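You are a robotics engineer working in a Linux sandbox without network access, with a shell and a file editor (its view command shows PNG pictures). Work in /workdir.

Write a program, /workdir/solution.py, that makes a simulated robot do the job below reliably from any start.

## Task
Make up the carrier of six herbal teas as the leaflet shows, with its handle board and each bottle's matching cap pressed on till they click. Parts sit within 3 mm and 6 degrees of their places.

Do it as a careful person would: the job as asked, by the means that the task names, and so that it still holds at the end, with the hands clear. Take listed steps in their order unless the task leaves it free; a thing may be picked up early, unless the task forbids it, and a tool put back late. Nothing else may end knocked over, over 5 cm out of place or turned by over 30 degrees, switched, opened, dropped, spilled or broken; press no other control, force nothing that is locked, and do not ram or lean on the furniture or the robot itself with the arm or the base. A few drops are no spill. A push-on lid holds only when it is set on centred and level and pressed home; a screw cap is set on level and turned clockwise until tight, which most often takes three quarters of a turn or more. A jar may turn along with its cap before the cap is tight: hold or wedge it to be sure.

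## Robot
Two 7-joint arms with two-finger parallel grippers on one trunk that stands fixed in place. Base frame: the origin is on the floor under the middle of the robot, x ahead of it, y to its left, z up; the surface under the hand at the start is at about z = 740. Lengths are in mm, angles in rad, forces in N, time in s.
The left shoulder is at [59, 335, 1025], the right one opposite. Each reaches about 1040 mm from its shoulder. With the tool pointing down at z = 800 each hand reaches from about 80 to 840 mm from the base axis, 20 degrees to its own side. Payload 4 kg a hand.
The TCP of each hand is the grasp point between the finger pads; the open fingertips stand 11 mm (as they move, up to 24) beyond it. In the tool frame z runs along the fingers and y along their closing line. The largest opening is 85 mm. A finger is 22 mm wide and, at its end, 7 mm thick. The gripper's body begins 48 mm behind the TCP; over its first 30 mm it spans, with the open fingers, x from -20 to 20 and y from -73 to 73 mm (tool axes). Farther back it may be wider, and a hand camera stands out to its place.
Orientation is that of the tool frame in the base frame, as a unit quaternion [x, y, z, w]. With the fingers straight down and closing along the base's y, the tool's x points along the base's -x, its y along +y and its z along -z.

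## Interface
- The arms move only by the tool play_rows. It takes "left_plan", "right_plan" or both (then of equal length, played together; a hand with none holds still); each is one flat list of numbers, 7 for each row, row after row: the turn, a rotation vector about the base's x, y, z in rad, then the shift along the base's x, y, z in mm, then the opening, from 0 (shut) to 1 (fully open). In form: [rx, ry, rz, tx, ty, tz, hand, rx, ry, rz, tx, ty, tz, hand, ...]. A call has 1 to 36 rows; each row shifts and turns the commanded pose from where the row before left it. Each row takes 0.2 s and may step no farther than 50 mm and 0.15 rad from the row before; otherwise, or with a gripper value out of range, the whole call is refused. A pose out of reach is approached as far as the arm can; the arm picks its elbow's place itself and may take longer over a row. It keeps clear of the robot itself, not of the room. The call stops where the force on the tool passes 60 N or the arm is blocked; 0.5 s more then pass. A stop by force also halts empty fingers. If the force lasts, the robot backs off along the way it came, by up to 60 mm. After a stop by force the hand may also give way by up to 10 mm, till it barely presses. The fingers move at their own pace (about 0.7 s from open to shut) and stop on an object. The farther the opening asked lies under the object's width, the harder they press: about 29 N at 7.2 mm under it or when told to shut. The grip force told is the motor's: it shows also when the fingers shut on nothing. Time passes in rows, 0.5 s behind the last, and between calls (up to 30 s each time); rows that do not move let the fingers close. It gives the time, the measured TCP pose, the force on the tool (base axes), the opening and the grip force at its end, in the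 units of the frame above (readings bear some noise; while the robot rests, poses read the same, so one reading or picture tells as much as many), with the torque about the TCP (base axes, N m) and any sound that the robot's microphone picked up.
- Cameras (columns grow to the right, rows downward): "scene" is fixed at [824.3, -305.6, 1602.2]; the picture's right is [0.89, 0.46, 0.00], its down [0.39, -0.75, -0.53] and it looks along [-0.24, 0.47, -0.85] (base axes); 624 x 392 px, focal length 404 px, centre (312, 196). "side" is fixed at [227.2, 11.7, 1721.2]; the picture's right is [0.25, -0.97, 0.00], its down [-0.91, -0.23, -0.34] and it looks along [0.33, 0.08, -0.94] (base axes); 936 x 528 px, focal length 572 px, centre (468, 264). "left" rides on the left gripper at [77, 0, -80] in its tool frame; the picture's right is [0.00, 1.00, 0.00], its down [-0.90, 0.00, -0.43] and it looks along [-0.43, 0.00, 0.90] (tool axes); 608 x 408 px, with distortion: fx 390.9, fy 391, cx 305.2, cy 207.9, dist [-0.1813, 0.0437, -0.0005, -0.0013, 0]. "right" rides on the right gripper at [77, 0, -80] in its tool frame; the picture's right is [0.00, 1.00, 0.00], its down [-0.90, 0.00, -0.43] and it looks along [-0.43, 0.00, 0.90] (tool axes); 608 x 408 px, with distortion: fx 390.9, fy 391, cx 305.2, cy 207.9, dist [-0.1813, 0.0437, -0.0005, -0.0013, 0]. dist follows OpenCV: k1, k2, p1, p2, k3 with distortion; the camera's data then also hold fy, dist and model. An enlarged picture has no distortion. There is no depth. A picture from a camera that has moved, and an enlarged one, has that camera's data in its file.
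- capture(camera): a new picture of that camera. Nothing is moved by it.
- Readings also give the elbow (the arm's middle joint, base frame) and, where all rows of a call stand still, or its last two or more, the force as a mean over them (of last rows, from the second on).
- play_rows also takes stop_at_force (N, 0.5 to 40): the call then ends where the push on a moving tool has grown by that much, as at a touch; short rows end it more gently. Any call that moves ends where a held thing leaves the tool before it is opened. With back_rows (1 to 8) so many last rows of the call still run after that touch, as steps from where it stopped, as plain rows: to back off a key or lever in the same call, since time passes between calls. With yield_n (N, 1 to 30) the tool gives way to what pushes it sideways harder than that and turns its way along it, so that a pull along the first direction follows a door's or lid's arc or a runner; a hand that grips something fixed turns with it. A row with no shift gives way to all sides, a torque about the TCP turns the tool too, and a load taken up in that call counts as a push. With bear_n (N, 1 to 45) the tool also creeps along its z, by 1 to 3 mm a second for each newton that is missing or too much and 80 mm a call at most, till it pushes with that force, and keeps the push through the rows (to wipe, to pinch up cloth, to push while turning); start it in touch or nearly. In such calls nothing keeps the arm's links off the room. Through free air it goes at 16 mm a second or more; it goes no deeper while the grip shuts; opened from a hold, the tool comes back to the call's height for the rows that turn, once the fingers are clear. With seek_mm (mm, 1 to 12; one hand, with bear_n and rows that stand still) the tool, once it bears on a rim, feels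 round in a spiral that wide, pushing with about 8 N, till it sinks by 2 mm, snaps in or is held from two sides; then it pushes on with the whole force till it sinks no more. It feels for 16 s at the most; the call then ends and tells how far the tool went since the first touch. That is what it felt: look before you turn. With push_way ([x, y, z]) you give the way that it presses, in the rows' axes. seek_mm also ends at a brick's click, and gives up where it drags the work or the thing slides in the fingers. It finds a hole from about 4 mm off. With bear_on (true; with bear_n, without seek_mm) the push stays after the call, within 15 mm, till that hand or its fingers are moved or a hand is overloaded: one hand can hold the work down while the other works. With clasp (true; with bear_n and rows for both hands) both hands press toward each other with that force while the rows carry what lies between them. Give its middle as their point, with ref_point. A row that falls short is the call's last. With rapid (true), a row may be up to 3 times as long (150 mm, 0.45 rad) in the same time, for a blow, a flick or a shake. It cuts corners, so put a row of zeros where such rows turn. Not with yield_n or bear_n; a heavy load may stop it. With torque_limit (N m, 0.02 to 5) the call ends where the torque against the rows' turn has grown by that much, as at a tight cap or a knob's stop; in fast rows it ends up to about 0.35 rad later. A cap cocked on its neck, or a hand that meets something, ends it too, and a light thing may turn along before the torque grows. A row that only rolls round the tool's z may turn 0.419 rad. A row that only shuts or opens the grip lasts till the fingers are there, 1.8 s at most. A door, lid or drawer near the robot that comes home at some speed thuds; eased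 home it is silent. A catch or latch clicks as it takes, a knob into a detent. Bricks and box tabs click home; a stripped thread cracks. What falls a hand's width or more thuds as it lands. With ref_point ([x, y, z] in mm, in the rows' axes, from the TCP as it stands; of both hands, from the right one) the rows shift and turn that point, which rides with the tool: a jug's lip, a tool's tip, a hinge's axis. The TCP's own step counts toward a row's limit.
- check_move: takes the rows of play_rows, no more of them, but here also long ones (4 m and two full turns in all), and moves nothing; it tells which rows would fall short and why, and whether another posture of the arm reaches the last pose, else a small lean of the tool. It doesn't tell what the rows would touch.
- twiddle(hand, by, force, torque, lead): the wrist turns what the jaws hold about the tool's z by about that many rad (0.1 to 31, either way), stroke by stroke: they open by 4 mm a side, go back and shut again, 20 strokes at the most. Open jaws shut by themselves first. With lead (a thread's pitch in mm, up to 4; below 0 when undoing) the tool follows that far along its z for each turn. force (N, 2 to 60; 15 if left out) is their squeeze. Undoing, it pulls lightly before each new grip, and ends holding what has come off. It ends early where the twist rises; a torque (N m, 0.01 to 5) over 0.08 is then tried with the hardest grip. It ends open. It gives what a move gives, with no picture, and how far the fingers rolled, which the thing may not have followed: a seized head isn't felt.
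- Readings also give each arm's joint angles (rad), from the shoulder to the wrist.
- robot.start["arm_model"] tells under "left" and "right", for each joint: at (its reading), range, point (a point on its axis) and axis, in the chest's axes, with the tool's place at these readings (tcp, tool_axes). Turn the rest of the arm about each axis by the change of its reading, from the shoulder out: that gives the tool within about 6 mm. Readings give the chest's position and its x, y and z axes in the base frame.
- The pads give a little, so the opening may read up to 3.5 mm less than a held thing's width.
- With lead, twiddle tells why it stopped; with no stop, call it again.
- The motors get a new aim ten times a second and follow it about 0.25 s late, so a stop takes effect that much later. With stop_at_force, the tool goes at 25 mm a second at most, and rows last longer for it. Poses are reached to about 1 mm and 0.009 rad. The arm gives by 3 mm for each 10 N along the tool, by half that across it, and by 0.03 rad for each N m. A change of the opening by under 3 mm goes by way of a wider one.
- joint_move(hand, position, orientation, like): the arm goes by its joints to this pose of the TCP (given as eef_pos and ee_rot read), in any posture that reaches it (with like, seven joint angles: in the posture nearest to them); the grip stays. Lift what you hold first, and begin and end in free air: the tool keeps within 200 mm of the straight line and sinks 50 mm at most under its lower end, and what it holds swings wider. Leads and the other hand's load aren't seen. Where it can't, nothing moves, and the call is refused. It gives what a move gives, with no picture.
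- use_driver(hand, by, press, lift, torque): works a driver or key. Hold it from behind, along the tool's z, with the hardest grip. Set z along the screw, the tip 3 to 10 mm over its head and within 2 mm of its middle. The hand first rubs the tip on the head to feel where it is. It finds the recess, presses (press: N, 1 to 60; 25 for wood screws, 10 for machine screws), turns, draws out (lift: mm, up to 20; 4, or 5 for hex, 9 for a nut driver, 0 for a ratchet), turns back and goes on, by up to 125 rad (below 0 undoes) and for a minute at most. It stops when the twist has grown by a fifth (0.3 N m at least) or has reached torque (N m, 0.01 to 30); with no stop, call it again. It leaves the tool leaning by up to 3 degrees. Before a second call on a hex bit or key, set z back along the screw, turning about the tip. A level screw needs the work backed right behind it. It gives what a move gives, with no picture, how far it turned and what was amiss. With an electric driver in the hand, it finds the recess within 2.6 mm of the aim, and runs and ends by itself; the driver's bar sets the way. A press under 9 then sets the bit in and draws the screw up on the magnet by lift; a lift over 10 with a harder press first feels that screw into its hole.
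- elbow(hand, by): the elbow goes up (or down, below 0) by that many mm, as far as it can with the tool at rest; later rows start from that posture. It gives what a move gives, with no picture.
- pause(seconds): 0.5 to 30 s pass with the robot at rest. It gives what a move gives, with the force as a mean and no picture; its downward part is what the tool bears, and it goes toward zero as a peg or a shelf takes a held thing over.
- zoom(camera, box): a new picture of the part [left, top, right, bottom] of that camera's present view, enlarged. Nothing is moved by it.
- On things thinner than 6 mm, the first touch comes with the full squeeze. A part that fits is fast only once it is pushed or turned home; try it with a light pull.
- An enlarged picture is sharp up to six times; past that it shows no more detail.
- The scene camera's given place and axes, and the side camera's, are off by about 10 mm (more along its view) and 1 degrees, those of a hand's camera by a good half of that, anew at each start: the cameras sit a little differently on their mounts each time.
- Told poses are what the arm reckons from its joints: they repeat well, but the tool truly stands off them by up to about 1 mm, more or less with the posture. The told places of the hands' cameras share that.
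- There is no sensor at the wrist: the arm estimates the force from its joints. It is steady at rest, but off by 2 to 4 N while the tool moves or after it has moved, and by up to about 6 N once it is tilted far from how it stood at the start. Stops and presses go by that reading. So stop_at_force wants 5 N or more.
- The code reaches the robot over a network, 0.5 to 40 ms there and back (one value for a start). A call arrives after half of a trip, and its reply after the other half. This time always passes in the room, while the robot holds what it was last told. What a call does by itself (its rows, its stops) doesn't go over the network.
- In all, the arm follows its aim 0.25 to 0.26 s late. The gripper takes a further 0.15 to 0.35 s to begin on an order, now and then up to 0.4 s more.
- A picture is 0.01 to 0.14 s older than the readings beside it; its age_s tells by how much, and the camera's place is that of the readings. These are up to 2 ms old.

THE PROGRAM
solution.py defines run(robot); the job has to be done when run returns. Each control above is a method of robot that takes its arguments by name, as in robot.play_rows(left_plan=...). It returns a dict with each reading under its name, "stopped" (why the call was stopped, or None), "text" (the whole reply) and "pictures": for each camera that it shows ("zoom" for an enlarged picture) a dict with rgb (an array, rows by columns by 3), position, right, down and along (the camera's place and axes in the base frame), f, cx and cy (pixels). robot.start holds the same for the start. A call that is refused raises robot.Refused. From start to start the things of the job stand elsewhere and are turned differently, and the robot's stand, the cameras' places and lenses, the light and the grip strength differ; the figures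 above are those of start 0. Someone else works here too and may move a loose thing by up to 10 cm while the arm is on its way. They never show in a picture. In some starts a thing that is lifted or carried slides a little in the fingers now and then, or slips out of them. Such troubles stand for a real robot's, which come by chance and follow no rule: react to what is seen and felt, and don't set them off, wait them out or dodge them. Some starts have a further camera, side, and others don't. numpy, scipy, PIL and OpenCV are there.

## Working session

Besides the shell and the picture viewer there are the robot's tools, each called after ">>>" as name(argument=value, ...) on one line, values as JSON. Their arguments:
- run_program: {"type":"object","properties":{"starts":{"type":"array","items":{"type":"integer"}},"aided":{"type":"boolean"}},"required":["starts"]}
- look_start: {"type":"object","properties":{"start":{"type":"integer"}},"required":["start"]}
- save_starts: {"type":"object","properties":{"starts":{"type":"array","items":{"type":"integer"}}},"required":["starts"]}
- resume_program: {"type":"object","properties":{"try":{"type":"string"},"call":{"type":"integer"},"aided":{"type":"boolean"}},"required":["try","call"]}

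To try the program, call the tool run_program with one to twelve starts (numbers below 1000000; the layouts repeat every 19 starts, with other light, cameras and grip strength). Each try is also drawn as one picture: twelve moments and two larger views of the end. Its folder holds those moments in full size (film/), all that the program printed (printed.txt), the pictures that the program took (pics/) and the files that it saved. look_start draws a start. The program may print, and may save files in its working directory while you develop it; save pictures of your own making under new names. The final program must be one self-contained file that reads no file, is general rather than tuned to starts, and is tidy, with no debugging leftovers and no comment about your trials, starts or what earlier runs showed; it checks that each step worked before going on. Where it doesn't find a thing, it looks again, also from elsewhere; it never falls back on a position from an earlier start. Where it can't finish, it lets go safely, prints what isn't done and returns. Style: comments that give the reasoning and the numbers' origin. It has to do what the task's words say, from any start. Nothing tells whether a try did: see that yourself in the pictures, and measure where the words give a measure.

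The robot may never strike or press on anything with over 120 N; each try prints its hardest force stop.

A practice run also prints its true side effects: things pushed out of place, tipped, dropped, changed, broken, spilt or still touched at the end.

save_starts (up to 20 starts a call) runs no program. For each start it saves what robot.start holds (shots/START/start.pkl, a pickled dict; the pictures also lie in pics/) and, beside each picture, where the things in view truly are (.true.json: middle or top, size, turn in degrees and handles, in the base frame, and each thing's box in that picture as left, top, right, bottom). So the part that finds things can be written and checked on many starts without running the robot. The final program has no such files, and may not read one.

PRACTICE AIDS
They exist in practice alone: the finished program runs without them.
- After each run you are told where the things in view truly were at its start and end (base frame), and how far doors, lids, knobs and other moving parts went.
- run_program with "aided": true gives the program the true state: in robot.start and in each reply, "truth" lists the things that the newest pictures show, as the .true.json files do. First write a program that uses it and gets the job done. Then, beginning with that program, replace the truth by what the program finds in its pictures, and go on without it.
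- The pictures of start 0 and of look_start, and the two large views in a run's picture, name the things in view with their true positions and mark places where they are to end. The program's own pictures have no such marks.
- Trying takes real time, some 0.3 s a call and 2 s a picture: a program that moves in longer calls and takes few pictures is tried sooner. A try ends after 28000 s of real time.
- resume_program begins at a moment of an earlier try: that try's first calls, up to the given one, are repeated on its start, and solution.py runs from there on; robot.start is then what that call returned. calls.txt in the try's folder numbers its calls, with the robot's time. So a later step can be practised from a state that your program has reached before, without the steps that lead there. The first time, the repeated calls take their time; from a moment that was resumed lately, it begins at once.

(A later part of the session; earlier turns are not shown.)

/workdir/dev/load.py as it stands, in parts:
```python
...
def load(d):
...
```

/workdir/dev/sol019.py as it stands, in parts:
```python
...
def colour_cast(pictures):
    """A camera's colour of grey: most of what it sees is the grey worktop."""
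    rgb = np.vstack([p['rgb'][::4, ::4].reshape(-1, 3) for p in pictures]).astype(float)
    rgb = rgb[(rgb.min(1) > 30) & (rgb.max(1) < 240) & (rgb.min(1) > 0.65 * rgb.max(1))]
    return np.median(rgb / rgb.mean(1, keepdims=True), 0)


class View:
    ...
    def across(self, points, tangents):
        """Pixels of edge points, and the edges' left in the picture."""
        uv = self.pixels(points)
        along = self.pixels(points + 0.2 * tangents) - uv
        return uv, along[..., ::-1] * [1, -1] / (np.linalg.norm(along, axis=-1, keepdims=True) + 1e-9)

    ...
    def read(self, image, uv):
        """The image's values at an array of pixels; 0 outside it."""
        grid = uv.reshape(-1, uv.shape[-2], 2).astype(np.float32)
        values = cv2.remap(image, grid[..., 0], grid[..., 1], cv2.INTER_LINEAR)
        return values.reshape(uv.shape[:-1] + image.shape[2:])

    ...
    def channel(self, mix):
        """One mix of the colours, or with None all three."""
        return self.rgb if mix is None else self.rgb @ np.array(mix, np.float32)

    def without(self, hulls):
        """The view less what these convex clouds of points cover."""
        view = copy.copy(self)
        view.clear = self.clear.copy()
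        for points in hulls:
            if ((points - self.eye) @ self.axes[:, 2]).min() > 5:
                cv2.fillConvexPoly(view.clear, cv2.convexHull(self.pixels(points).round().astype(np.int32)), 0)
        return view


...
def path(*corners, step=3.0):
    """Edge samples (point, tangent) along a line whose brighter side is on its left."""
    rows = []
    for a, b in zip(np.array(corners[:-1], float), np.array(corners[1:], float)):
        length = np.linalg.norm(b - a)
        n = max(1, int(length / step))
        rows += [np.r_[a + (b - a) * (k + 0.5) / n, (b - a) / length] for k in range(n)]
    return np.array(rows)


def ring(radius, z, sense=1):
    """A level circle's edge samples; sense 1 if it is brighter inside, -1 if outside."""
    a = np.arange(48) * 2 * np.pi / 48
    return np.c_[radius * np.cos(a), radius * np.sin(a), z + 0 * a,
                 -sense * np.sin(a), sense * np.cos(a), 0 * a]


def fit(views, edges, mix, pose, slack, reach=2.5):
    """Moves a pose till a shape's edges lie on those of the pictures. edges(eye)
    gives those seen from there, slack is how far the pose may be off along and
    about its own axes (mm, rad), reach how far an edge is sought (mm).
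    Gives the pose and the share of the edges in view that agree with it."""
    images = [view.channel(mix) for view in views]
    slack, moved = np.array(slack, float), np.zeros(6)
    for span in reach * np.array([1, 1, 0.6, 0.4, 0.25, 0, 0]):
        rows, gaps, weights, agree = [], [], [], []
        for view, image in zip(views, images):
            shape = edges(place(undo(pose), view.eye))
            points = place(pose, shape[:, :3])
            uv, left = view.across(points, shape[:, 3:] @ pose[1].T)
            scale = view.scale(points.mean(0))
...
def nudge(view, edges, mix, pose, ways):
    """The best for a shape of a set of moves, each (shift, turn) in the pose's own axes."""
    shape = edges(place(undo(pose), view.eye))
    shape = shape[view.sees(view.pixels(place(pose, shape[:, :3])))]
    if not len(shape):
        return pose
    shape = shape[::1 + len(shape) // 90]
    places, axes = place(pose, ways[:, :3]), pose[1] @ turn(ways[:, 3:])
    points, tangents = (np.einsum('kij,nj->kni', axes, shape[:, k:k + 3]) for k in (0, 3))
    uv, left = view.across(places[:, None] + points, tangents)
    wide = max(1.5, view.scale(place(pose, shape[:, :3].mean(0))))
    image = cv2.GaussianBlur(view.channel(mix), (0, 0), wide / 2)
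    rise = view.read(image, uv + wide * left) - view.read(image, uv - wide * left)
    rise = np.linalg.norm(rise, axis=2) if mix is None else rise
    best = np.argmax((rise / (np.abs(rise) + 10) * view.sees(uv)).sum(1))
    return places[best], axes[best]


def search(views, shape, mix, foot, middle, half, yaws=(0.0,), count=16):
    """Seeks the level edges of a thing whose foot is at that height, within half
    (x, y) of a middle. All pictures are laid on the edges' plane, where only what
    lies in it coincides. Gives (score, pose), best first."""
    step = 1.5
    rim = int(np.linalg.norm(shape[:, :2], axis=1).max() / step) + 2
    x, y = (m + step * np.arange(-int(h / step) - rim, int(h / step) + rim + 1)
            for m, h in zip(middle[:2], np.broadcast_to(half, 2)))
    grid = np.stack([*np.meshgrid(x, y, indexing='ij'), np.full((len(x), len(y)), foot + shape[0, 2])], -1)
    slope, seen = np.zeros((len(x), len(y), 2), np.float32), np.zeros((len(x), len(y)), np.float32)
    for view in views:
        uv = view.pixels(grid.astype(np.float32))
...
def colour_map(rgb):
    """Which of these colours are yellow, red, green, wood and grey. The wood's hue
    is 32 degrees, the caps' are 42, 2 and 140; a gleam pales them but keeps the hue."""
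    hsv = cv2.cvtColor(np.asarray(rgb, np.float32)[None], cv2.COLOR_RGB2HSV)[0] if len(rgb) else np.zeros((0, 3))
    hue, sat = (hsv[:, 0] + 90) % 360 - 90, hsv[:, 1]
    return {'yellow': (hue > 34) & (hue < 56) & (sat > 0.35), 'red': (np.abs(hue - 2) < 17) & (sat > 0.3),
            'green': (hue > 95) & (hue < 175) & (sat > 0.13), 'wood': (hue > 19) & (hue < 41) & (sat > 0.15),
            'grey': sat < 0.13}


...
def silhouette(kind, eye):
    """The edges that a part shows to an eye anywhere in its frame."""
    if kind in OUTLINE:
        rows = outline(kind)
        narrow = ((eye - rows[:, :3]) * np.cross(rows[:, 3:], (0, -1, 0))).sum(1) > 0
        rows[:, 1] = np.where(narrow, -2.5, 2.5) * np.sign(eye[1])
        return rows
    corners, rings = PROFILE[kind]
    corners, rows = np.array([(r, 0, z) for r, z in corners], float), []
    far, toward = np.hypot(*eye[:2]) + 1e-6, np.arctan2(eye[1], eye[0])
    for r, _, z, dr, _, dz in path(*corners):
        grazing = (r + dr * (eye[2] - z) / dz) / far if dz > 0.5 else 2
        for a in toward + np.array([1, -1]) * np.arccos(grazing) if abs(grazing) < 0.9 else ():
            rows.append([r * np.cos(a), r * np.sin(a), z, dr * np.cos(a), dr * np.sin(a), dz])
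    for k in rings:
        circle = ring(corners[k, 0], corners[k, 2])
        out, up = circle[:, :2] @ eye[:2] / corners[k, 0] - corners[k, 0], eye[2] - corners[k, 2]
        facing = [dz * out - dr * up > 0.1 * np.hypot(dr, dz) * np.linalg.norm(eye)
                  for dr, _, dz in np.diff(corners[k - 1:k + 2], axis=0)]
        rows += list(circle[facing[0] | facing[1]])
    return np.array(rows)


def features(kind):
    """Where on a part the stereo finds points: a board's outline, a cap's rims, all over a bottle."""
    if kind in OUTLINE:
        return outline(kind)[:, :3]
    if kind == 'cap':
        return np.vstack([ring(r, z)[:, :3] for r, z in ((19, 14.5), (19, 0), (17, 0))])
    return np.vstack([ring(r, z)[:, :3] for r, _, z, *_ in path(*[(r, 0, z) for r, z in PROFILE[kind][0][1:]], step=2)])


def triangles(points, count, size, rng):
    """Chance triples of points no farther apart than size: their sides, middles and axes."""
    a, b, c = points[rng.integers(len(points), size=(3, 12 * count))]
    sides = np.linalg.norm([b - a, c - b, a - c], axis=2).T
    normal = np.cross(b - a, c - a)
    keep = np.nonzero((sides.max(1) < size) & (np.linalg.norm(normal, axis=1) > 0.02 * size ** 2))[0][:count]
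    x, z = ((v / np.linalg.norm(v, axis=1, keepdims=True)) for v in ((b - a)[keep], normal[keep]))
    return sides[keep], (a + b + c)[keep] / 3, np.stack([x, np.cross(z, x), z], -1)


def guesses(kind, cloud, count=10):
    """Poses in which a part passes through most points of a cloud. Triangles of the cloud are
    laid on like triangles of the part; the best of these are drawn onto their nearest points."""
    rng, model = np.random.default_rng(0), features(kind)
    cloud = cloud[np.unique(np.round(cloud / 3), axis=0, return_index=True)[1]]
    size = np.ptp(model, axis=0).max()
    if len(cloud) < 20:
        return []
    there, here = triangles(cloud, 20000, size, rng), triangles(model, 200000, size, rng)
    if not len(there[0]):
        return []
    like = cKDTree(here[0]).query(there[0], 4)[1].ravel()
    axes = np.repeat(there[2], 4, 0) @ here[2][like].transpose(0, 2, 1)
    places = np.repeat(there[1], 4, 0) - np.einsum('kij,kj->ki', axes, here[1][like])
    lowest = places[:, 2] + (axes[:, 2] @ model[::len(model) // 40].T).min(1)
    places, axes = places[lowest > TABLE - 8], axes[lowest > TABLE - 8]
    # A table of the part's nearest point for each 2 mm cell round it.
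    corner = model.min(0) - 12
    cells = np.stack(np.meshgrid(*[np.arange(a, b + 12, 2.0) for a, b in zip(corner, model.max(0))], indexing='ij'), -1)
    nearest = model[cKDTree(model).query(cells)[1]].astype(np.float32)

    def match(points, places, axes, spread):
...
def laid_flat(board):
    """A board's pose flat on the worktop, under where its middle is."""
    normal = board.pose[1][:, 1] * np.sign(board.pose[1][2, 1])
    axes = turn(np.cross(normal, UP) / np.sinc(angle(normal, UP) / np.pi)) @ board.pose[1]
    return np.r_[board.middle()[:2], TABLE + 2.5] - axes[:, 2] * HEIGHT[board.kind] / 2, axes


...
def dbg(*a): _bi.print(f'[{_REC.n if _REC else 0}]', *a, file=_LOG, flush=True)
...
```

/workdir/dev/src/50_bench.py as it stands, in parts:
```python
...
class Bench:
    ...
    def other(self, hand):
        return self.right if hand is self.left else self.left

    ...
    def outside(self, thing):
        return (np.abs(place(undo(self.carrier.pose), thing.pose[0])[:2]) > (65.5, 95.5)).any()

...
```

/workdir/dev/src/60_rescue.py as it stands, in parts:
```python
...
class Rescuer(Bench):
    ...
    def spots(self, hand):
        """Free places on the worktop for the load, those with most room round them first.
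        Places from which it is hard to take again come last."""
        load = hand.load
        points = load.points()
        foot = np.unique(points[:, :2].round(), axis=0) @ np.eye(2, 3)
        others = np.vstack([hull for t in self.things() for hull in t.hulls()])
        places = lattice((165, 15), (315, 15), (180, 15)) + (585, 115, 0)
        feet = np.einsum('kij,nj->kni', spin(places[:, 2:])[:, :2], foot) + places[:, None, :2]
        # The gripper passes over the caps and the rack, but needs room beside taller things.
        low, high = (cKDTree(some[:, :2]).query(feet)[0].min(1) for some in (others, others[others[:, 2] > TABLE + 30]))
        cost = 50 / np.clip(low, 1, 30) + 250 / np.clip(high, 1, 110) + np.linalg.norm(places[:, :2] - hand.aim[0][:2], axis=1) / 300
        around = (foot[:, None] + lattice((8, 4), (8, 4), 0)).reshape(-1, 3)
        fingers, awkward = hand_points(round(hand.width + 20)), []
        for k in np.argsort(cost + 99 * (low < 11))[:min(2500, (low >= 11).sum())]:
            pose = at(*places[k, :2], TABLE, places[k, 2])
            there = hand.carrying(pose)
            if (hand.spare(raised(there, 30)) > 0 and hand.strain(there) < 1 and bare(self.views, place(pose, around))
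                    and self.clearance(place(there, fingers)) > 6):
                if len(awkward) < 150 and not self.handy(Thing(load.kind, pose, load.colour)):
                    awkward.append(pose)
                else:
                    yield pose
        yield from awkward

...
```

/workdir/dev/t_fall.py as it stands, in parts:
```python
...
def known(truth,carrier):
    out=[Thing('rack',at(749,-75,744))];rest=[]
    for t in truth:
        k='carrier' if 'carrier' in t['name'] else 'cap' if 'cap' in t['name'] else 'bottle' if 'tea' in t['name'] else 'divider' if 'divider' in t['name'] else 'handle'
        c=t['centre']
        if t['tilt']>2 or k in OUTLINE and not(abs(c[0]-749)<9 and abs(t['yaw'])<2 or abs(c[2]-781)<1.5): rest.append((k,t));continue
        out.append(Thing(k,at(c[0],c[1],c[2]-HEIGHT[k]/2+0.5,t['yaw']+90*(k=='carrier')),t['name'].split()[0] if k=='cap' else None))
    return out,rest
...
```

```bash
cd /workdir/dev && cp -r src src_020 && cat > src/00_head.py <<'E'
"""Makes up the carrier of six herbal teas in the leaflet's order: two dividers,
the handle board, the yellow, red and green bottles, then their caps.

Everything is found with the hands' cameras, each first trued against its own
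fingers. A part is looked at again just before it is gripped, and the carrier
just before a part goes in. Parts are lowered by touch and checked by eye; the
handle and the caps count only once their click is heard. After any setback the
worktop is surveyed anew, and a part that has fallen is stood up again.

Lengths are in mm; yaw and tilt in degrees. A pose is (place, axes as columns).
"""
import collections
import copy
import functools
import itertools
import operator

import cv2
import numpy as np
from numpy.linalg import norm
from scipy.spatial import cKDTree
from scipy.spatial.transform import Rotation as Rot

UP = np.array([0.0, 0.0, 1.0])
TABLE = 740.0   # height of the worktop, as the robot's description gives it
WALL = 494.0    # y of the wall that ends the worktop at the robot's left
FIRST, SECOND = operator.itemgetter(0), operator.itemgetter(1)


class Setback(Exception):
    """A step did not go as meant; the job looks again and tries anew.
    If a part is lost, near is where to look for it first."""

    def __init__(self, what, near=None):
        super().__init__(what)
        self.near = near


# ---------------------------------------------------------------- poses

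def spin(yaw):
    return Rot.from_euler('z', yaw, degrees=True).as_matrix()


def tool(yaw, tilt):
    """Tool axes: fingers down, camera on the far side, turned by yaw about the
    vertical, the wrist leaning back by tilt about the closing line."""
    return spin(yaw) @ Rot.from_euler('xy', [180, -tilt], degrees=True).as_matrix()


def turn(vector):
    return Rot.from_rotvec(vector).as_matrix()


def rotvec(axes):
    return Rot.from_matrix(axes).as_rotvec()


def heading(vector):
    return np.degrees(np.arctan2(vector[1], vector[0]))


def place(pose, points):
    """Points given in a pose's frame, in the frame that the pose is given in."""
    return pose[0] + np.asarray(points, float) @ pose[1].T


def join(outer, inner):
    return place(outer, inner[0]), outer[1] @ inner[1]


def undo(pose):
    return -pose[0] @ pose[1], pose[1].T


def at(x, y, z, yaw=0.0):
    return np.array([x, y, z], float), spin(yaw)


def raised(pose, height):
    return pose[0] + height * UP, pose[1]


def backed(pose, length):
    """A tool's pose drawn back along its fingers."""
    return pose[0] - length * pose[1][:, 2], pose[1]


def apart(one, other):
    """The distance of two poses seen from above."""
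    return norm((one[0] - other[0])[:2])


def along(way, count=9):
    """Poses spread over the straight legs of a way."""
    return [(a[0] + s * (b[0] - a[0]), turn(s * rotvec(b[1] @ a[1].T)) @ a[1])
            for a, b in zip(way, way[1:]) for s in np.linspace(0, 1, count)]


def unit(vector):
    return vector / (norm(vector) + 1e-9)


def angle(one, other):
    return np.arccos(np.clip(unit(one) @ unit(other), -1, 1))


def lattice(*spans):
    """All combinations of (limit, step) ranges; a 0 stands for no move."""
    axes = [np.arange(-s[0], s[0] + 1e-6, s[1]) if s else [0.0] for s in spans]
    return np.stack(np.meshgrid(*axes), -1).reshape(-1, len(spans))


def sideways(limit, step, yaws=0):
    """Level moves as (shift, turn): a square of shifts, each with a range of turns in rad."""
    return lattice((limit, step), (limit, step), 0, 0, 0, yaws)
E
cat > src/20_vision.py <<'E'


# ---------------------------------------------------------------- pictures

# Mixes of red, green and blue in which a thing's edges stand out. Those for wood and
# for the caps sum to 0, so that grey things and their shadows vanish in them.
GREY, BLUE, WOOD = (1 / 3, 1 / 3, 1 / 3), (0, 0, 1), (1, 0, -1)
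TINT = {'yellow': (0.6, 0.4, -1), 'red': (1, -0.5, -0.5), 'green': (-1.4, 1.4, 0)}


def colour_cast(pictures):
    """A camera's colour of grey: most of what it sees is the grey worktop."""
    rgb = np.vstack([p['rgb'][::4, ::4].reshape(-1, 3) for p in pictures]).astype(float)
    rgb = rgb[(rgb.min(1) > 30) & (rgb.max(1) < 240) & (rgb.min(1) > 0.65 * rgb.max(1))]
    return np.median(rgb / rgb.mean(1, keepdims=True), 0)


class View:
    """A picture with its colour cast taken out, its camera's pose and its hand's."""

    def __init__(self, picture, cast, camera, hand=None):
        self.lens, self.tool = picture, hand
        self.eye, self.axes = camera
        rgb = np.minimum(picture['rgb'] / cast, 255 / cast.max()).astype(np.float32)
        self.rgb = cv2.GaussianBlur(rgb, (0, 0), 0.7)
        self.clear = np.ones(rgb.shape[:2], np.float32)     # 0 where something known is in the way

    def pixels(self, points):
        d = (points - self.eye) @ self.axes
        x, y = (d[..., k] / np.maximum(d[..., 2], 1.0) for k in (0, 1))
        if 'dist' in self.lens:
            k1, k2, p1, p2, k3 = self.lens['dist']
            r2 = np.minimum(x * x + y * y, 2.0)
            k = 1 + r2 * (k1 + r2 * (k2 + r2 * k3))
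            x, y = (x * k + 2 * p1 * x * y + p2 * (r2 + 2 * x * x),
                    y * k + p1 * (r2 + 2 * y * y) + 2 * p2 * x * y)
        f = self.lens['f']
        uv = np.stack([self.lens['cx'] + f * x, self.lens['cy'] + self.lens.get('fy', f) * y], -1)
        return np.clip(uv, -9999, 9999)

    def across(self, points, tangents):
        """Pixels of edge points, and the edges' left in the picture."""
        uv = self.pixels(points)
        ahead = self.pixels(points + 0.2 * tangents) - uv
        return uv, ahead[..., ::-1] * [1, -1] / (norm(ahead, axis=-1, keepdims=True) + 1e-9)

    def scale(self, point):
        """Pixels a mm at a point."""
        return self.lens['f'] / norm(point - self.eye)

    def read(self, image, uv):
        """The image's values at an array of pixels; 0 outside it."""
        grid = uv.reshape(-1, uv.shape[-2], 2).astype(np.float32)
        values = cv2.remap(image, grid[..., 0], grid[..., 1], cv2.INTER_LINEAR)
        return values.reshape(uv.shape[:-1] + image.shape[2:])

    def sees(self, uv):
        return self.read(self.clear, uv) > 0.999

    def colours(self, points):
        uv = self.pixels(points)
        return self.read(self.rgb, uv)[self.sees(uv)]

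    def channel(self, mix):
        """One mix of the colours, or with None all three."""
        return self.rgb if mix is None else self.rgb @ np.array(mix, np.float32)

    def without(self, hulls):
        """The view less what these convex clouds of points cover."""
        view = copy.copy(self)
        view.clear = self.clear.copy()
        for points in hulls:
            if ((points - self.eye) @ self.axes[:, 2]).min() > 5:
                corners = cv2.convexHull(self.pixels(points).round().astype(np.int32))
                cv2.fillConvexPoly(view.clear, corners, 0)
        return view


def nearest(views, point, count):
    return sorted(views, key=lambda view: norm(view.eye - point))[:count]


def path(*corners, step=3.0):
    """Edge samples (point, tangent) along a line whose brighter side is on its left."""
    rows = []
    for a, b in zip(np.array(corners[:-1], float), np.array(corners[1:], float)):
        length = norm(b - a)
        n = max(1, int(length / step))
        rows += [np.r_[a + (b - a) * (k + 0.5) / n, (b - a) / length] for k in range(n)]
    return np.array(rows)


def ring(radius, z, sense=1):
    """A level circle's edge samples; sense 1 if it is brighter inside, -1 if outside."""
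    a = np.arange(48) * 2 * np.pi / 48
    return np.c_[radius * np.cos(a), radius * np.sin(a), z + 0 * a,
                 -sense * np.sin(a), sense * np.cos(a), 0 * a]


def rings(circles):
    """Points on level circles, each given as (radius, z)."""
    return np.vstack([ring(radius, z)[:, :3] for radius, z in circles])


def fit(views, edges, mix, pose, slack, reach=2.5):
    """Moves a pose till a shape's edges lie on those of the pictures. edges(eye)
    gives those seen from there, slack is how far the pose may be off along and
    about its own axes (mm, rad), reach how far an edge is sought (mm).
    Gives the pose and the share of the edges in view that agree with it: those within
    0.8 pixels or 0.5 mm. A shape of which under a quarter is in view counts for less."""
    images = [view.channel(mix) for view in views]
    slack, moved = np.array(slack, float), np.zeros(6)
    for span in reach * np.array([1, 1, 0.6, 0.4, 0.25, 0, 0]):
        rows, gaps, weights, agree = [], [], [], []
        for view, image in zip(views, images):
            shape = edges(place(undo(pose), view.eye))
            points = place(pose, shape[:, :3])
            uv, left = view.across(points, shape[:, 3:] @ pose[1].T)
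            scale = view.scale(points.mean(0))
            wide = max(2.0, max(span, 0.6) * scale)
            s = np.arange(-np.ceil(wide) - 1, np.ceil(wide) + 1.1, 0.5)
            line, ahead = uv[:, None] + left[:, None] * s[:, None], left[:, None, ::-1] * [-1, 1]
            profile = sum(view.read(image, line + k * ahead) for k in (-1, 0, 1)) / 3
            rise = profile[:, 2:] - profile[:, :-2]
            rise = norm(rise, axis=2) / 1.5 if mix is None else rise
            a, b, c, s = rise[:, :-2], rise[:, 1:-1], rise[:, 2:], s[2:-2]
            # A picture's grain makes steps of up to 1.5 grey levels a pixel.
            peak = np.where((b >= a) & (b > c) & (b > 1.5), b, 0)
            best = np.arange(len(b)), np.argmax(np.sqrt(peak) * np.exp(-0.7 * (s / wide) ** 2), 1)
            # A parabola through the peak and its neighbours gives the edge between samples.
            gap = s[best[1]] + 0.25 * np.clip((a - c) / np.minimum(a - 2 * b + c, -1e-6), -2, 2)[best]
            seen = view.sees(uv + 2 * left) & view.sees(uv - 2 * left)
            pull = np.stack([((view.pixels(points + 0.1 * axis) - uv) * left).sum(1) / 0.1
                             for axis in pose[1].T], 1)
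            rows.append(np.c_[pull, np.cross(shape[:, :3], pull)] / wide)
            gaps.append(gap / wide)
            weights.append(seen * peak[best] / (peak[best] + 4))
            agree.append(((np.abs(gap) < max(0.8, 0.5 * scale)) & (peak[best] > 0))[seen])
        rows, gaps, weights = np.vstack(rows) * slack, np.hstack(gaps), np.hstack(weights)
        step = np.zeros(6)
        for _ in range(4):
            # Edges further off than a third of the search count less and less.
            w = weights / (0.3 + (gaps - rows @ step) ** 2 / 0.3) ** 2
            step = np.linalg.solve((rows.T * w) @ rows + np.eye(6), (rows.T * w) @ gaps - moved)
        moved += step
        pose = join(pose, ((step * slack)[:3], turn((step * slack)[3:])))
    agree = np.hstack(agree)
    return pose, agree.sum() / max(len(agree), 0.25 * len(shape))


def nudge(view, edges, mix, pose, ways):
    """The best for a shape of a set of moves, each (shift, turn) in the pose's own axes."""
    shape = edges(place(undo(pose), view.eye))
    shape = shape[view.sees(view.pixels(place(pose, shape[:, :3])))]
    if not len(shape):
        return pose
    shape = shape[::1 + len(shape) // 90]
    places, axes = place(pose, ways[:, :3]), pose[1] @ turn(ways[:, 3:])
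    points, tangents = (np.einsum('kij,nj->kni', axes, shape[:, k:k + 3]) for k in (0, 3))
    uv, left = view.across(places[:, None] + points, tangents)
    wide = max(1.5, view.scale(place(pose, shape[:, :3].mean(0))))
    image = cv2.GaussianBlur(view.channel(mix), (0, 0), wide / 2)
    rise = view.read(image, uv + wide * left) - view.read(image, uv - wide * left)
    rise = norm(rise, axis=2) if mix is None else rise
    # Past 10 grey levels an edge counts little more, so that no single gleam decides.
    best = np.argmax((rise / (np.abs(rise) + 10) * view.sees(uv)).sum(1))
    return places[best], axes[best]


def search(views, shape, mix, foot, middle, half, yaws=(0.0,), count=16):
    """Seeks the level edges of a thing whose foot is at that height, within half
    (x, y) of a middle. All pictures are laid on the edges' plane, where only what
    lies in it coincides. Gives poses with their scores (0 to 1), the best first."""
    step = 1.5      # about what two pixels cover from the survey's height
    rim = int(norm(shape[:, :2], axis=1).max() / step) + 2
    x, y = (m + step * np.arange(-int(h / step) - rim, int(h / step) + rim + 1)
            for m, h in zip(middle[:2], np.broadcast_to(half, 2)))
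    size = len(x), len(y)
    grid = np.stack([*np.meshgrid(x, y, indexing='ij'), np.full(size, foot + shape[0, 2])], -1)
    slope, seen = np.zeros((*size, 2), np.float32), np.zeros(size, np.float32)
    for view in views:
        uv = view.pixels(grid.astype(np.float32))
        laid = cv2.GaussianBlur(view.read(view.channel(mix), uv), (0, 0), 0.8)
        rise = np.stack(np.gradient(laid), -1)
        valid = cv2.erode(view.sees(uv).astype(np.uint8), np.ones((5, 5), np.uint8))
        slope += valid[..., None] * rise / (norm(rise, axis=2, keepdims=True) + 2.5)
        seen += valid
    slope /= np.maximum(seen, 1)[..., None]
    best, best_yaw = np.zeros(size), np.zeros(size)
    for yaw in yaws:
        points, ahead = (shape[:, k:k + 3] @ spin(yaw).T for k in (0, 3))
        stamp = np.zeros((2 * rim + 1, 2 * rim + 1, 3), np.float32)
        np.add.at(stamp, tuple((points[:, :2] / step).round().astype(int).T + rim),
                  np.c_[-ahead[:, 1], ahead[:, 0], np.ones(len(shape))] / len(shape))
        score = sum(cv2.filter2D(slope[..., k], -1, stamp[..., k]) for k in (0, 1))
        score /= np.maximum(0.7, cv2.filter2D(np.minimum(seen, 1), -1, stamp[..., 2]))
        best_yaw[score > best], best = yaw, np.maximum(best, score)
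    best, found = best[rim:-rim, rim:-rim].copy(), []
    while len(found) < count and best.max() > 0.25:
        i, j = np.unravel_index(np.argmax(best), best.shape)
        found.append((at(x[i + rim], y[j + rim], foot, best_yaw[i + rim, j + rim]), best[i, j]))
        cv2.circle(best, (int(j), int(i)), 16, 0, -1)       # no two parts stand within 24 mm
    return found


def colour_map(rgb):
    """Which of these colours are yellow, red, green, wood and grey. The wood's hue
    is 32 degrees, the caps' are 42, 2 and 140; a gleam pales them but keeps the hue."""
    hsv = np.zeros((0, 3))
    if len(rgb):
        hsv = cv2.cvtColor(np.asarray(rgb, np.float32)[None], cv2.COLOR_RGB2HSV)[0]
    hue, sat = (hsv[:, 0] + 90) % 360 - 90, hsv[:, 1]
    return {'yellow': (hue > 34) & (hue < 56) & (sat > 0.35),
            'red': (np.abs(hue - 2) < 17) & (sat > 0.3),
            'green': (hue > 95) & (hue < 175) & (sat > 0.13),
            'wood': (hue > 19) & (hue < 41) & (sat > 0.15),
            'grey': sat < 0.13}


def shares(rgb):
    return {name: found.sum() / max(1, len(found)) for name, found in colour_map(rgb).items()}
E
cat > src/30_hand.py <<'E'


# ---------------------------------------------------------------- the arms

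# A hand's camera in its tool frame as the robot's description gives it: place; right, down, along.
LENS = np.array([77.0, 0.0, -80.0]), np.array([[0, 1, 0], [-0.9026, 0, -0.4305], [-0.4305, 0, 0.9026]]).T
WIDE = 85.0     # the largest opening
STILL = np.zeros(3)
# Where each hand rests, out of the other's way.
PARK = {'left': np.array([340.0, 350, 1090]), 'right': np.array([360.0, -420, 1090])}


def tip(opening):
    """How far the fingertips stand beyond the TCP, from 11 mm when open to 24
    when shut: they swing on links 57 mm long."""
    return 10.8 + np.sqrt(57.15 ** 2 - (opening / 2 - 5) ** 2) - 43.04


def pad_edges(_eye):
    """Edges of the wide-open black pads (22 x 38 mm) and of their light backing."""
    y, z = 43.0, tip(WIDE)
    one = np.vstack([path((10.7, y + 1.5, z - 5), (10.7, y + 1.5, z - 36), step=1),
                     path((10.7, y + 6.65, z - 36), (10.7, y + 6.65, z - 14), step=1),
                     path((10.7, y + 3, z - 37.76), (10.7, y + 6, z - 37.76), step=0.5),
                     path((-6.5, y, z), (6.5, y, z), step=1),
                     path((-11.4, y, z - 36), (-11.4, y, z - 6), step=1)])
    return np.vstack([one, one * [1, -1, 1, -1, 1, -1]])


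def skin(solid, step=12.0):
    """Points on a solid: (middle, half sizes, whether it is round about its z)."""
    middle, half, is_round = solid
    axes = [np.linspace(-1, 1, int(2 * h / step) + 2) for h in half]
    points = np.stack(np.meshgrid(*axes), -1).reshape(-1, 3)
    points = points[np.abs(points).max(1) > 0.999]
    if is_round:
        flat = points[:, :2]
        flat *= np.abs(flat).max(1, keepdims=True) / (norm(flat, axis=1, keepdims=True) + 1e-9)
    return np.array(middle) + points * half


def finger_hulls(opening):
    """Each pad and each link, with a little to spare, in the tool frame."""
    y, z = opening / 2, tip(opening)
    pad = [(x, b, c) for x in (-12, 12) for b, c in
           ((y - 0.5, z), (y + 8, z), (y + 14, z - 15), (y + 14, z - 40), (y - 0.5, z - 40))]
    link = [(x, b, c) for x in (-15, 16) for b, c in
            ((y + 4, z - 38), (y + 20, z - 32), (y + 32, z - 39), (y / 2 + 58, -48),
             (y / 2 + 58, -62), (y / 2 + 4, -62))]
    return [np.array(hull) * [1, side, 1] for hull in (pad, link) for side in (1, -1)]


# Behind the fingers: the gripper's body, its neck and plug, the camera, its mount and the wrist.
BODY = [((0, 0, -68), (20, 73, 20), False), ((0, 0, -109), (38, 38, 21), True),
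        ((-42, 0, -100), (13, 14, 22), False), ((82, 0, -97), (19, 14, 19), False),
        ((41, 0, -145), (41, 46, 15), False), ((0, 0, -200), (47, 47, 70), True)]


@functools.lru_cache(maxsize=32)
def hand_points(opening):
    """Points all over the hand and wrist, in the tool frame."""
    points = np.array([hull[k] + share * (hull[j] - hull[k]) for hull in finger_hulls(opening)
                       for k in range(len(hull)) for j in range(k) for share in (0, 0.33, 0.67, 1)])
    return np.vstack([np.unique(np.round(points / 1.5) * 1.5, axis=0)] + [skin(s, 18) for s in BODY])


class Hand:
    """One arm with its camera. Rows move the commanded pose, which the robot keeps
    from call to call and follows with a small chance error. So that pose, the aim,
    is kept here too: steering by the readings would add one such error to the next."""

    def __init__(self, robot, side):
        self.robot, self.side = robot, side
        model = robot.start['arm_model'][side]
        joints = np.array(model['point'])
        self.shoulder = joints[1] + robot.start['chest position']
        self.upper, self.fore = norm(joints[3] - joints[1]), norm(joints[5] - joints[3])
        self.length = norm(model['tcp'] - joints[5])        # from the wrist to the TCP
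        self.rest, self.neighbour = (PARK[side], tool(0, 0)), PARK['right' if side == 'left' else 'left']
        self.posture = None                 # the joint angles at rest
        self.skew = np.zeros(3), np.eye(3)  # from the told pose to the camera's reckoning
        self.lens, self.cast = LENS, np.ones(3)
        self.load = self.hold = None        # the thing held, and its pose in the tool frame
        self.first = None                   # that pose when it was gripped, and as it was seen then
        self.source = None                  # the tool's pose then, if the load can't be stood up so
        self.width = 0.0                    # of the load between the pads
        self.clicked = False
        self.read(robot.start)
        self.aim, self.ask = self.pose, self.opening
        self.moves = 0                      # how many readings have trued the aim

    def read(self, reply):
        side = self.side
        self.told = (np.array(reply[side + '_eef_pos'], float),
                     Rot.from_quat(reply[side + '_ee_rot']).as_matrix())
        self.pose = self.told[0] + self.skew[0], self.skew[1] @ self.told[1]
        self.opening = float(reply[side + '_opening'])
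        self.joints, self.elbow = reply[side + '_joint angles'], np.array(reply[side + '_elbow'])
        self.stopped = reply.get('stopped')

    def rebase(self):
        """Where the robot has made its measured pose the commanded one, the aim follows."""
        self.aim, self.moves = self.pose, 1

    def wrist(self, pose):
        return backed(pose, self.length)[0]

    def spare(self, pose):
        """How much reach is left at a pose; the last 10 mm of stretch are too slack to use."""
        return self.upper + self.fore - 10 - norm(self.wrist(pose) - self.shoulder)

    def forearm(self, pose):
        """The forearm's direction at a pose, with the elbow up."""
        wrist = self.wrist(pose) - self.shoulder
        far = norm(wrist)
        dip = np.arccos(np.clip((far ** 2 + self.fore ** 2 - self.upper ** 2) / (2 * far * self.fore), -1, 1))
        return turn(dip * unit(np.cross(UP, wrist))) @ wrist

    def strain(self, pose):
        """How near the wrist's joints are to their stops (3.05, 2.04 and 3.05 rad), or the
        wrist to the shoulder, the wall, the other hand at its rest, or to being straight,
        where it flips. Past 1 it is too near."""
        forearm, fingers, wrist = self.forearm(pose), pose[1][:, 2], self.wrist(pose)
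        hinge, bend = np.cross(forearm, fingers), angle(forearm, fingers)
        return max(angle(hinge, np.cross(UP, wrist - self.shoulder)) / 2.3, bend / 1.9,
                   angle(np.cross(fingers, hinge), pose[1][:, 0]) / 2.6,
                   300 / norm(forearm), (wrist[1] - WALL + 160) / 100,
                   200 / (norm((wrist - self.neighbour)[:2]) + 1), 0.3 / (bend + 0.01))

    def route(self, start, goal):
        """The straight way, or if that strains the wrist, one through an easy pose."""
        def worst(way):
            return max(self.strain(pose) for pose in along(way))

        if worst([start, goal]) < max(0.9, self.strain(start), self.strain(goal)) + 0.1:
            return [start, goal]
        middle = (start[0] + goal[0]) / 2
        return min(([start, self.within_reach((middle, tool(yaw, tilt))), goal]
                    for yaw in range(-90, 91, 45) for tilt in (0, 20)), key=worst)

    def within_reach(self, pose):
        """The pose, its wrist leaning toward the shoulder as far as it must to get there."""
        for _ in range(25):
            if self.spare(pose) >= 0 and angle(self.forearm(pose), pose[1][:, 2]) < 1.95:
                break
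            axis = np.cross(pose[1][:, 2], pose[0] - self.shoulder)
            pose = pose[0], turn(0.02 * axis / norm(axis)) @ pose[1]
        return pose

    def play(self, steps, **options):
        """Plays (turn, shift) rows, 36 to a call; True if they all ran."""
        for k in range(0, len(steps), 36):
            part, opening = steps[k:k + 36], min(1.0, self.ask / WIDE)
            plan = [float(v) for twist, shift in part for v in (*twist, *shift, opening)]
            reply = self.robot.play_rows(**{self.side + '_plan': plan}, **options)
            self.read(reply)
            self.clicked |= any(line.startswith('heard') and ('snap' in line or 'click' in line)
                                for line in reply['text'].splitlines())
            # The pads give by 3.5 mm at most: fingers closer than that are empty.
            if self.load and (self.opening < self.width - 3.9 or 'left the tool' in (self.stopped or '')):
                load, self.load = self.load, None
                self.rebase()
                raise Setback(f'the {load} has slipped out', self.pose[0])
            if self.stopped:
                # After a touch the aim stays on the rows' line, else it is the reading.
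                way = sum(shift for _, shift in part)
                if 'line' in self.stopped and np.any(way) and not any(np.any(twist) for twist, _ in part):
                    gone = way * ((self.pose[0] - self.aim[0]) @ way) / (way @ way)
                    self.aim = self.aim[0] + gone, self.aim[1]
                else:
                    self.rebase()
                return False
            for twist, shift in part:
                self.aim = self.aim[0] + shift, turn(twist) @ self.aim[1]
        return True

    def go(self, *poses, opening=None, pace=45.0):
        """Goes through free air by straight legs, eased at their ends, at pace mm a row.
        A row may step 50 mm and 0.15 rad, so 1 mm counts as 0.003 rad."""
        self.ask = self.ask if opening is None else opening
        steps = []
        for start, goal in zip((self.aim,) + poses, poses):
            shift, twist = goal[0] - start[0], rotvec(goal[1] @ start[1].T)
            rows = max(norm(shift) / pace, norm(twist) / (pace * 0.003))
            share = np.ones(int(np.ceil(rows + 1.0)) if rows > 0.4 else 1)
            share[[0, -1]] = 0.5
            steps += [(twist * s, shift * s) for s in share / share.sum()]
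        if not self.play(steps):
            raise Setback('a move was stopped: ' + self.stopped)
        off, askew = self.pose[0] - self.aim[0], rotvec(self.pose[1] @ self.aim[1].T)
        if norm(off) > 4.0 or norm(askew) > 0.04:       # four times what poses are reached to
            self.rebase()
            raise Setback('the arm fell short')
        # The aim began as one reading: a running mean of the later ones trues it.
        self.moves += 1
        share = max(0.15, 1.0 / (self.moves + 1))
        self.aim = self.aim[0] + share * off, turn(share * askew) @ self.aim[1]

    def lift_elbow(self):
        """Over many moves the elbow drifts sideways, the left one toward the wall."""
        side = np.cross(UP, self.wrist(self.pose) - self.shoulder)
        if abs((self.elbow - self.shoulder) @ side) > 45 * norm(side):
            self.read(self.robot.elbow(hand=self.side, by=150))
            dbg('elbow', self.elbow, self.joints, self.pose[0] - self.aim[0])

    def feel(self, force, *legs, way=-UP):
        """Moves by legs of (mm, mm a row) until a touch; True if it touched. The force
        reading is off by up to 4 N in motion, so the lightest touch is one of 7 N."""
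        steps = []
        for length, pace in legs:
            n = int(np.ceil(length / pace))
            steps += [(STILL, way * length / n)] * n
        return not self.play(steps, stop_at_force=force)

    def grip(self, opening):
        self.ask = opening
        self.play([(STILL, STILL)] * 2)

    def let_go(self, opening):
        """Opens in two goes: the loose pads keep a part upright while it settles."""
        self.load = None
        self.grip(self.width + 3)
        self.grip(opening)

    def picture(self):
        return self.robot.capture(camera=self.side)['pictures'][self.side]

    def calibrate(self, pictures):
        """The camera sits up to 2 cm and a degree off its mount. The open fingers,
        which it always sees, show where it is. True if they were made out."""
        self.cast = colour_cast(pictures)
        views = [View(picture, self.cast, LENS) for picture in pictures]
        ways = lattice((18, 1.5), (18, 1.5), (27, 3), 0, 0, 0)
        fits = [fit(views, pad_edges, GREY, nudge(view, pad_edges, GREY, at(0, 0, 0), ways),
                    (5, 5, 5, 0.02, 0.02, 0.02), 3) for view in views[-2:]]
        pose, agree = max(fits, key=SECOND)
        self.lens = join(undo(pose), LENS)
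        dbg('calib', self.side, agree, self.lens[0] - LENS[0], self.cast)
        return agree > 0.7

    def fingers(self, pose):
        return [place(pose, hull) for hull in finger_hulls(self.opening)]

    def view(self, picture):
        """A picture as a view from the trued camera, less the fingers."""
        axes = np.column_stack([picture[k] for k in ('right', 'down', 'along')])
        pose = join((np.array(picture['position']), Rot.from_matrix(axes).as_matrix()), undo(LENS))
        return View(picture, self.cast, join(pose, self.lens), pose).without(self.fingers(pose))

    def look(self):
        """A new view. The camera's told place and the tool's differ by a millimetre
        or so with the posture; the aim is kept in the camera's reckoning."""
        view = self.view(self.picture())
        self.aim = self.aim[0] + view.tool[0] - self.pose[0], view.tool[1] @ self.pose[1].T @ self.aim[1]
        self.skew = view.tool[0] - self.told[0], view.tool[1] @ self.told[1].T
        self.pose = view.tool
        return view

    def carrying(self, pose):
        """The tool's pose that brings the load to a pose."""
        return join(pose, undo(self.hold))

    def load_points(self):
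        """Points on the load, in the tool frame."""
        return place(self.hold, self.load.points()) if self.load else np.zeros((0, 3))
E
cat > src/40_things.py <<'E'


# ---------------------------------------------------------------- the parts
# Each has its origin in the middle of its foot and its z up; a board's x runs along it.
# The carrier's x points away from the robot and its y to the left. The sizes are
# those of the kit's parts, measured in close pictures.

FLOOR = 8.0     # the carrier's floor
HEIGHT = {'carrier': 62.0, 'divider': 66.0, 'handle': 170.0, 'bottle': 124.0, 'cap': 14.5}
WIDTH = {'divider': 5.0, 'handle': 5.0, 'bottle': 31.0, 'cap': 38.0}     # between the pads
SOLIDS = {
    'carrier': [((61.5 * x, 91.5 * y, 31), (4 if x else 65.5, 4 if y else 95.5, 31), False)
                for x, y in ((1, 0), (-1, 0), (0, 1), (0, -1))] + [((0, 0, 4), (60, 90, 4), False)],
    'rack': [((0, 0, -2), (56, 57, 2), False), ((50, 0, 7), (6, 57, 7), False),
             ((-50, 0, 7), (6, 57, 7), False)],
    'divider': [((0, 0, 33), (56.5, 2.5, 33), False)],
    'handle': [((0, 0, 41), (86.5, 2.5, 41), False), ((0, 0, 104), (76, 2.5, 22), False),
               ((47.5, 0, 148), (7.5, 2.5, 22), False), ((-47.5, 0, 148), (7.5, 2.5, 22), False),
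               ((0, 0, 160.5), (40, 2.5, 9.5), False)],
    'bottle': [((0, 0, 48), (25.5, 25.5, 48), True), ((0, 0, 110), (18, 18, 14), True)],
    'cap': [((0, 0, 7.25), (19, 19, 7.25), True)]}
# One half of a board's outline (x, z), from the foot up to the middle of the top,
# and the rest of that half's edges, with the wood on their left.
OUTLINE = {
    'divider': [(56.5, 0), (56.5, 66), (5.5, 66), (3.25, 61), (3.25, 33)],
    'handle': [(86.5, 0), (86.5, 68), (55, 126), (55, 155), (53, 162.5), (47.5, 168), (40, 170), (0, 170)]}
LOWER_EDGES = {
    'divider': [[(0, 0), (56.5, 0)], [(3.25, 33), (0, 33)]],
    'handle': [[(0, 0), (24.5, 0), (26.75, 5), (26.75, 33), (33.25, 33), (33.25, 5), (35.5, 0), (86.5, 0)],
               [(0, 151), (27.5, 151), (36.3, 147.3), (40, 138.5), (36.3, 129.7), (27.5, 126), (0, 126)]]}
SQUARE = (1, -1), (1, 1), (-1, 1), (-1, -1), (1, -1)
RIM = np.vstack([path(*[(x * a, y * b, 62) for a, b in SQUARE[::sense]])
                 for x, y, sense in ((65.5, 95.5, 1), (57.5, 87.5, -1))])
MOUTH, TEA_LINE = ring(13.07, 124, -1), ring(18.5, 101.5)     # inside the lip; the white neck's foot
CAP_TOP = ring(18.95, 14.5)


def outline(kind):
    """All edges of a board's middle plane."""
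    lines = [OUTLINE[kind]] + LOWER_EDGES[kind]
    half = np.vstack([path(*[(x, 0, z) for x, z in line]) for line in lines])
    return np.vstack([half, half * [-1, 1, 1, 1, 1, -1]])


def board_edges(kind, eye):
    """The edges of a board's narrow faces, which are lit from above, as far as they face the eye."""
    rows = []
    for side in (1, -1):
        corners = np.array([(side * x, 0, z) for x, z in OUTLINE[kind]], float)
        facing = [side * np.cross(b - a, eye - a)[1] > 0.15 * norm(b - a) * norm(eye - a)
                  and b[0] * side < a[0] * side and b[2] >= a[2] for a, b in zip(corners, corners[1:])]
        y = np.array([0, 2.5 * side, 0])
        for k in np.nonzero(facing)[0]:
            a, b = corners[k], corners[k + 1]
            rows += [path(a + y, b + y), path(b - y, a - y)]
            if not facing[k - 1]:
                rows.append(path(a - 0.7 * y, a + 0.7 * y, step=0.5))
            if b[0] and not facing[k + 1]:
                rows.append(path(b + 0.7 * y, b - 0.7 * y, step=0.5))
    rows = np.vstack(rows or [path((-9, 2.5, 0), (9, 2.5, 0))])
    # The handle's head, 55 mm to each side at z = 160, hides some of its shoulders round z = 97.
    past = rows[:, 0] + (eye[0] - rows[:, 0]) * (160 - rows[:, 2]) / max(1.0, eye[2] - 100)
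    return rows[(kind != 'handle') | (np.abs(rows[:, 2] - 97) > 30) | (np.abs(past) > 55)]


def board_top(kind):
    rows = board_edges(kind, 999 * UP)
    return rows[rows[:, 2] == HEIGHT[kind]]


def bottle_edges(eye):
    """The mouth, and the neck's foot where the collar (radius 17.8, 10 mm higher) doesn't hide it."""
    past = TEA_LINE[:, :2] + (eye[:2] - TEA_LINE[:, :2]) * 10 / max(20.0, eye[2] - 101.5)
    return np.vstack([MOUTH, TEA_LINE[norm(past, axis=1) > 18.4]])


def bottle_paint(eye):
    """Points on a bottle's shoulder and on its label's borders, as far as they face the eye.
    The shoulder slopes; the label is only clear from 20 degrees off the vertical."""
    points = rings(((21, 98), (22.5, 95), (25.3, 73.5), (25.3, 22.5)))
    out = points[:, :2] @ eye[:2] / 25 - 25
    return points[out > np.where(points[:, 2] > 90, -10, 0.35 * eye[2] - 25)]


class Thing:
    def __init__(self, kind, pose, colour=None):
        self.kind, self.pose, self.colour = kind, pose, colour
        self.mix = TINT.get(colour) if kind == 'cap' else BLUE if kind == 'bottle' else WOOD
        self.seat = None        # its pose in the carrier, once it is in
        self.turn = np.eye(3)   # which way round it goes into its seat

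    def __str__(self):
        return ' '.join(filter(None, (self.colour, self.kind)))

    def edges(self, eye):
        """Its clearest edges as it stands, seen from above."""
        if self.kind in OUTLINE:
            return board_edges(self.kind, eye)
        return bottle_edges(eye) if self.kind == 'bottle' else RIM if self.kind == 'carrier' else CAP_TOP

    def middle(self):
        return place(self.pose, (0, 0, HEIGHT.get(self.kind, 0) / 2))

    def points(self):
        return np.vstack([skin(solid) for solid in SOLIDS[self.kind]])

    def hulls(self, above=-np.inf):
        """Its solids as clouds of points, as far as they stand above a height."""
        clouds = [place(self.pose, skin(solid)) for solid in SOLIDS[self.kind]]
        return [np.maximum(c, [-np.inf, -np.inf, above]) for c in clouds if c[:, 2].max() > above + 3]

    def gaps(self, points):
        """The distances of points from it; below 0 inside."""
        local, least = place(undo(self.pose), points), np.inf
        for middle, half, is_round in SOLIDS[self.kind]:
            d = np.abs(local - middle)
            if is_round:
                d[..., 0], d[..., 1] = np.hypot(d[..., 0], d[..., 1]), 0
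            d -= half
            least = np.minimum(least, norm(np.maximum(d, 0), axis=-1) + np.minimum(d.max(-1), 0))
        return least

    def fitted(self, views, ways=None, rise=1.5):
        """Its pose in the views, standing level, and how well that agrees. It is
        also tried after the best of the ways, as the nearest view has it."""
        slack = 3, 3, rise, 0, 0, 0.0 if self.kind in ('bottle', 'cap') else 0.03
        starts = [self.pose]
        if ways is not None:
            view = nearest(views, self.pose[0], 1)[0]
            starts.insert(0, nudge(view, self.edges, self.mix, self.pose, ways))
        return max((fit(views, self.edges, self.mix, pose, slack) for pose in starts), key=SECOND)

    def tint(self, views):
        """The shares of colours on a board's face, a cap's top, or a bottle's tea and label."""
        found = []
        for view in views:
            if self.kind in OUTLINE:
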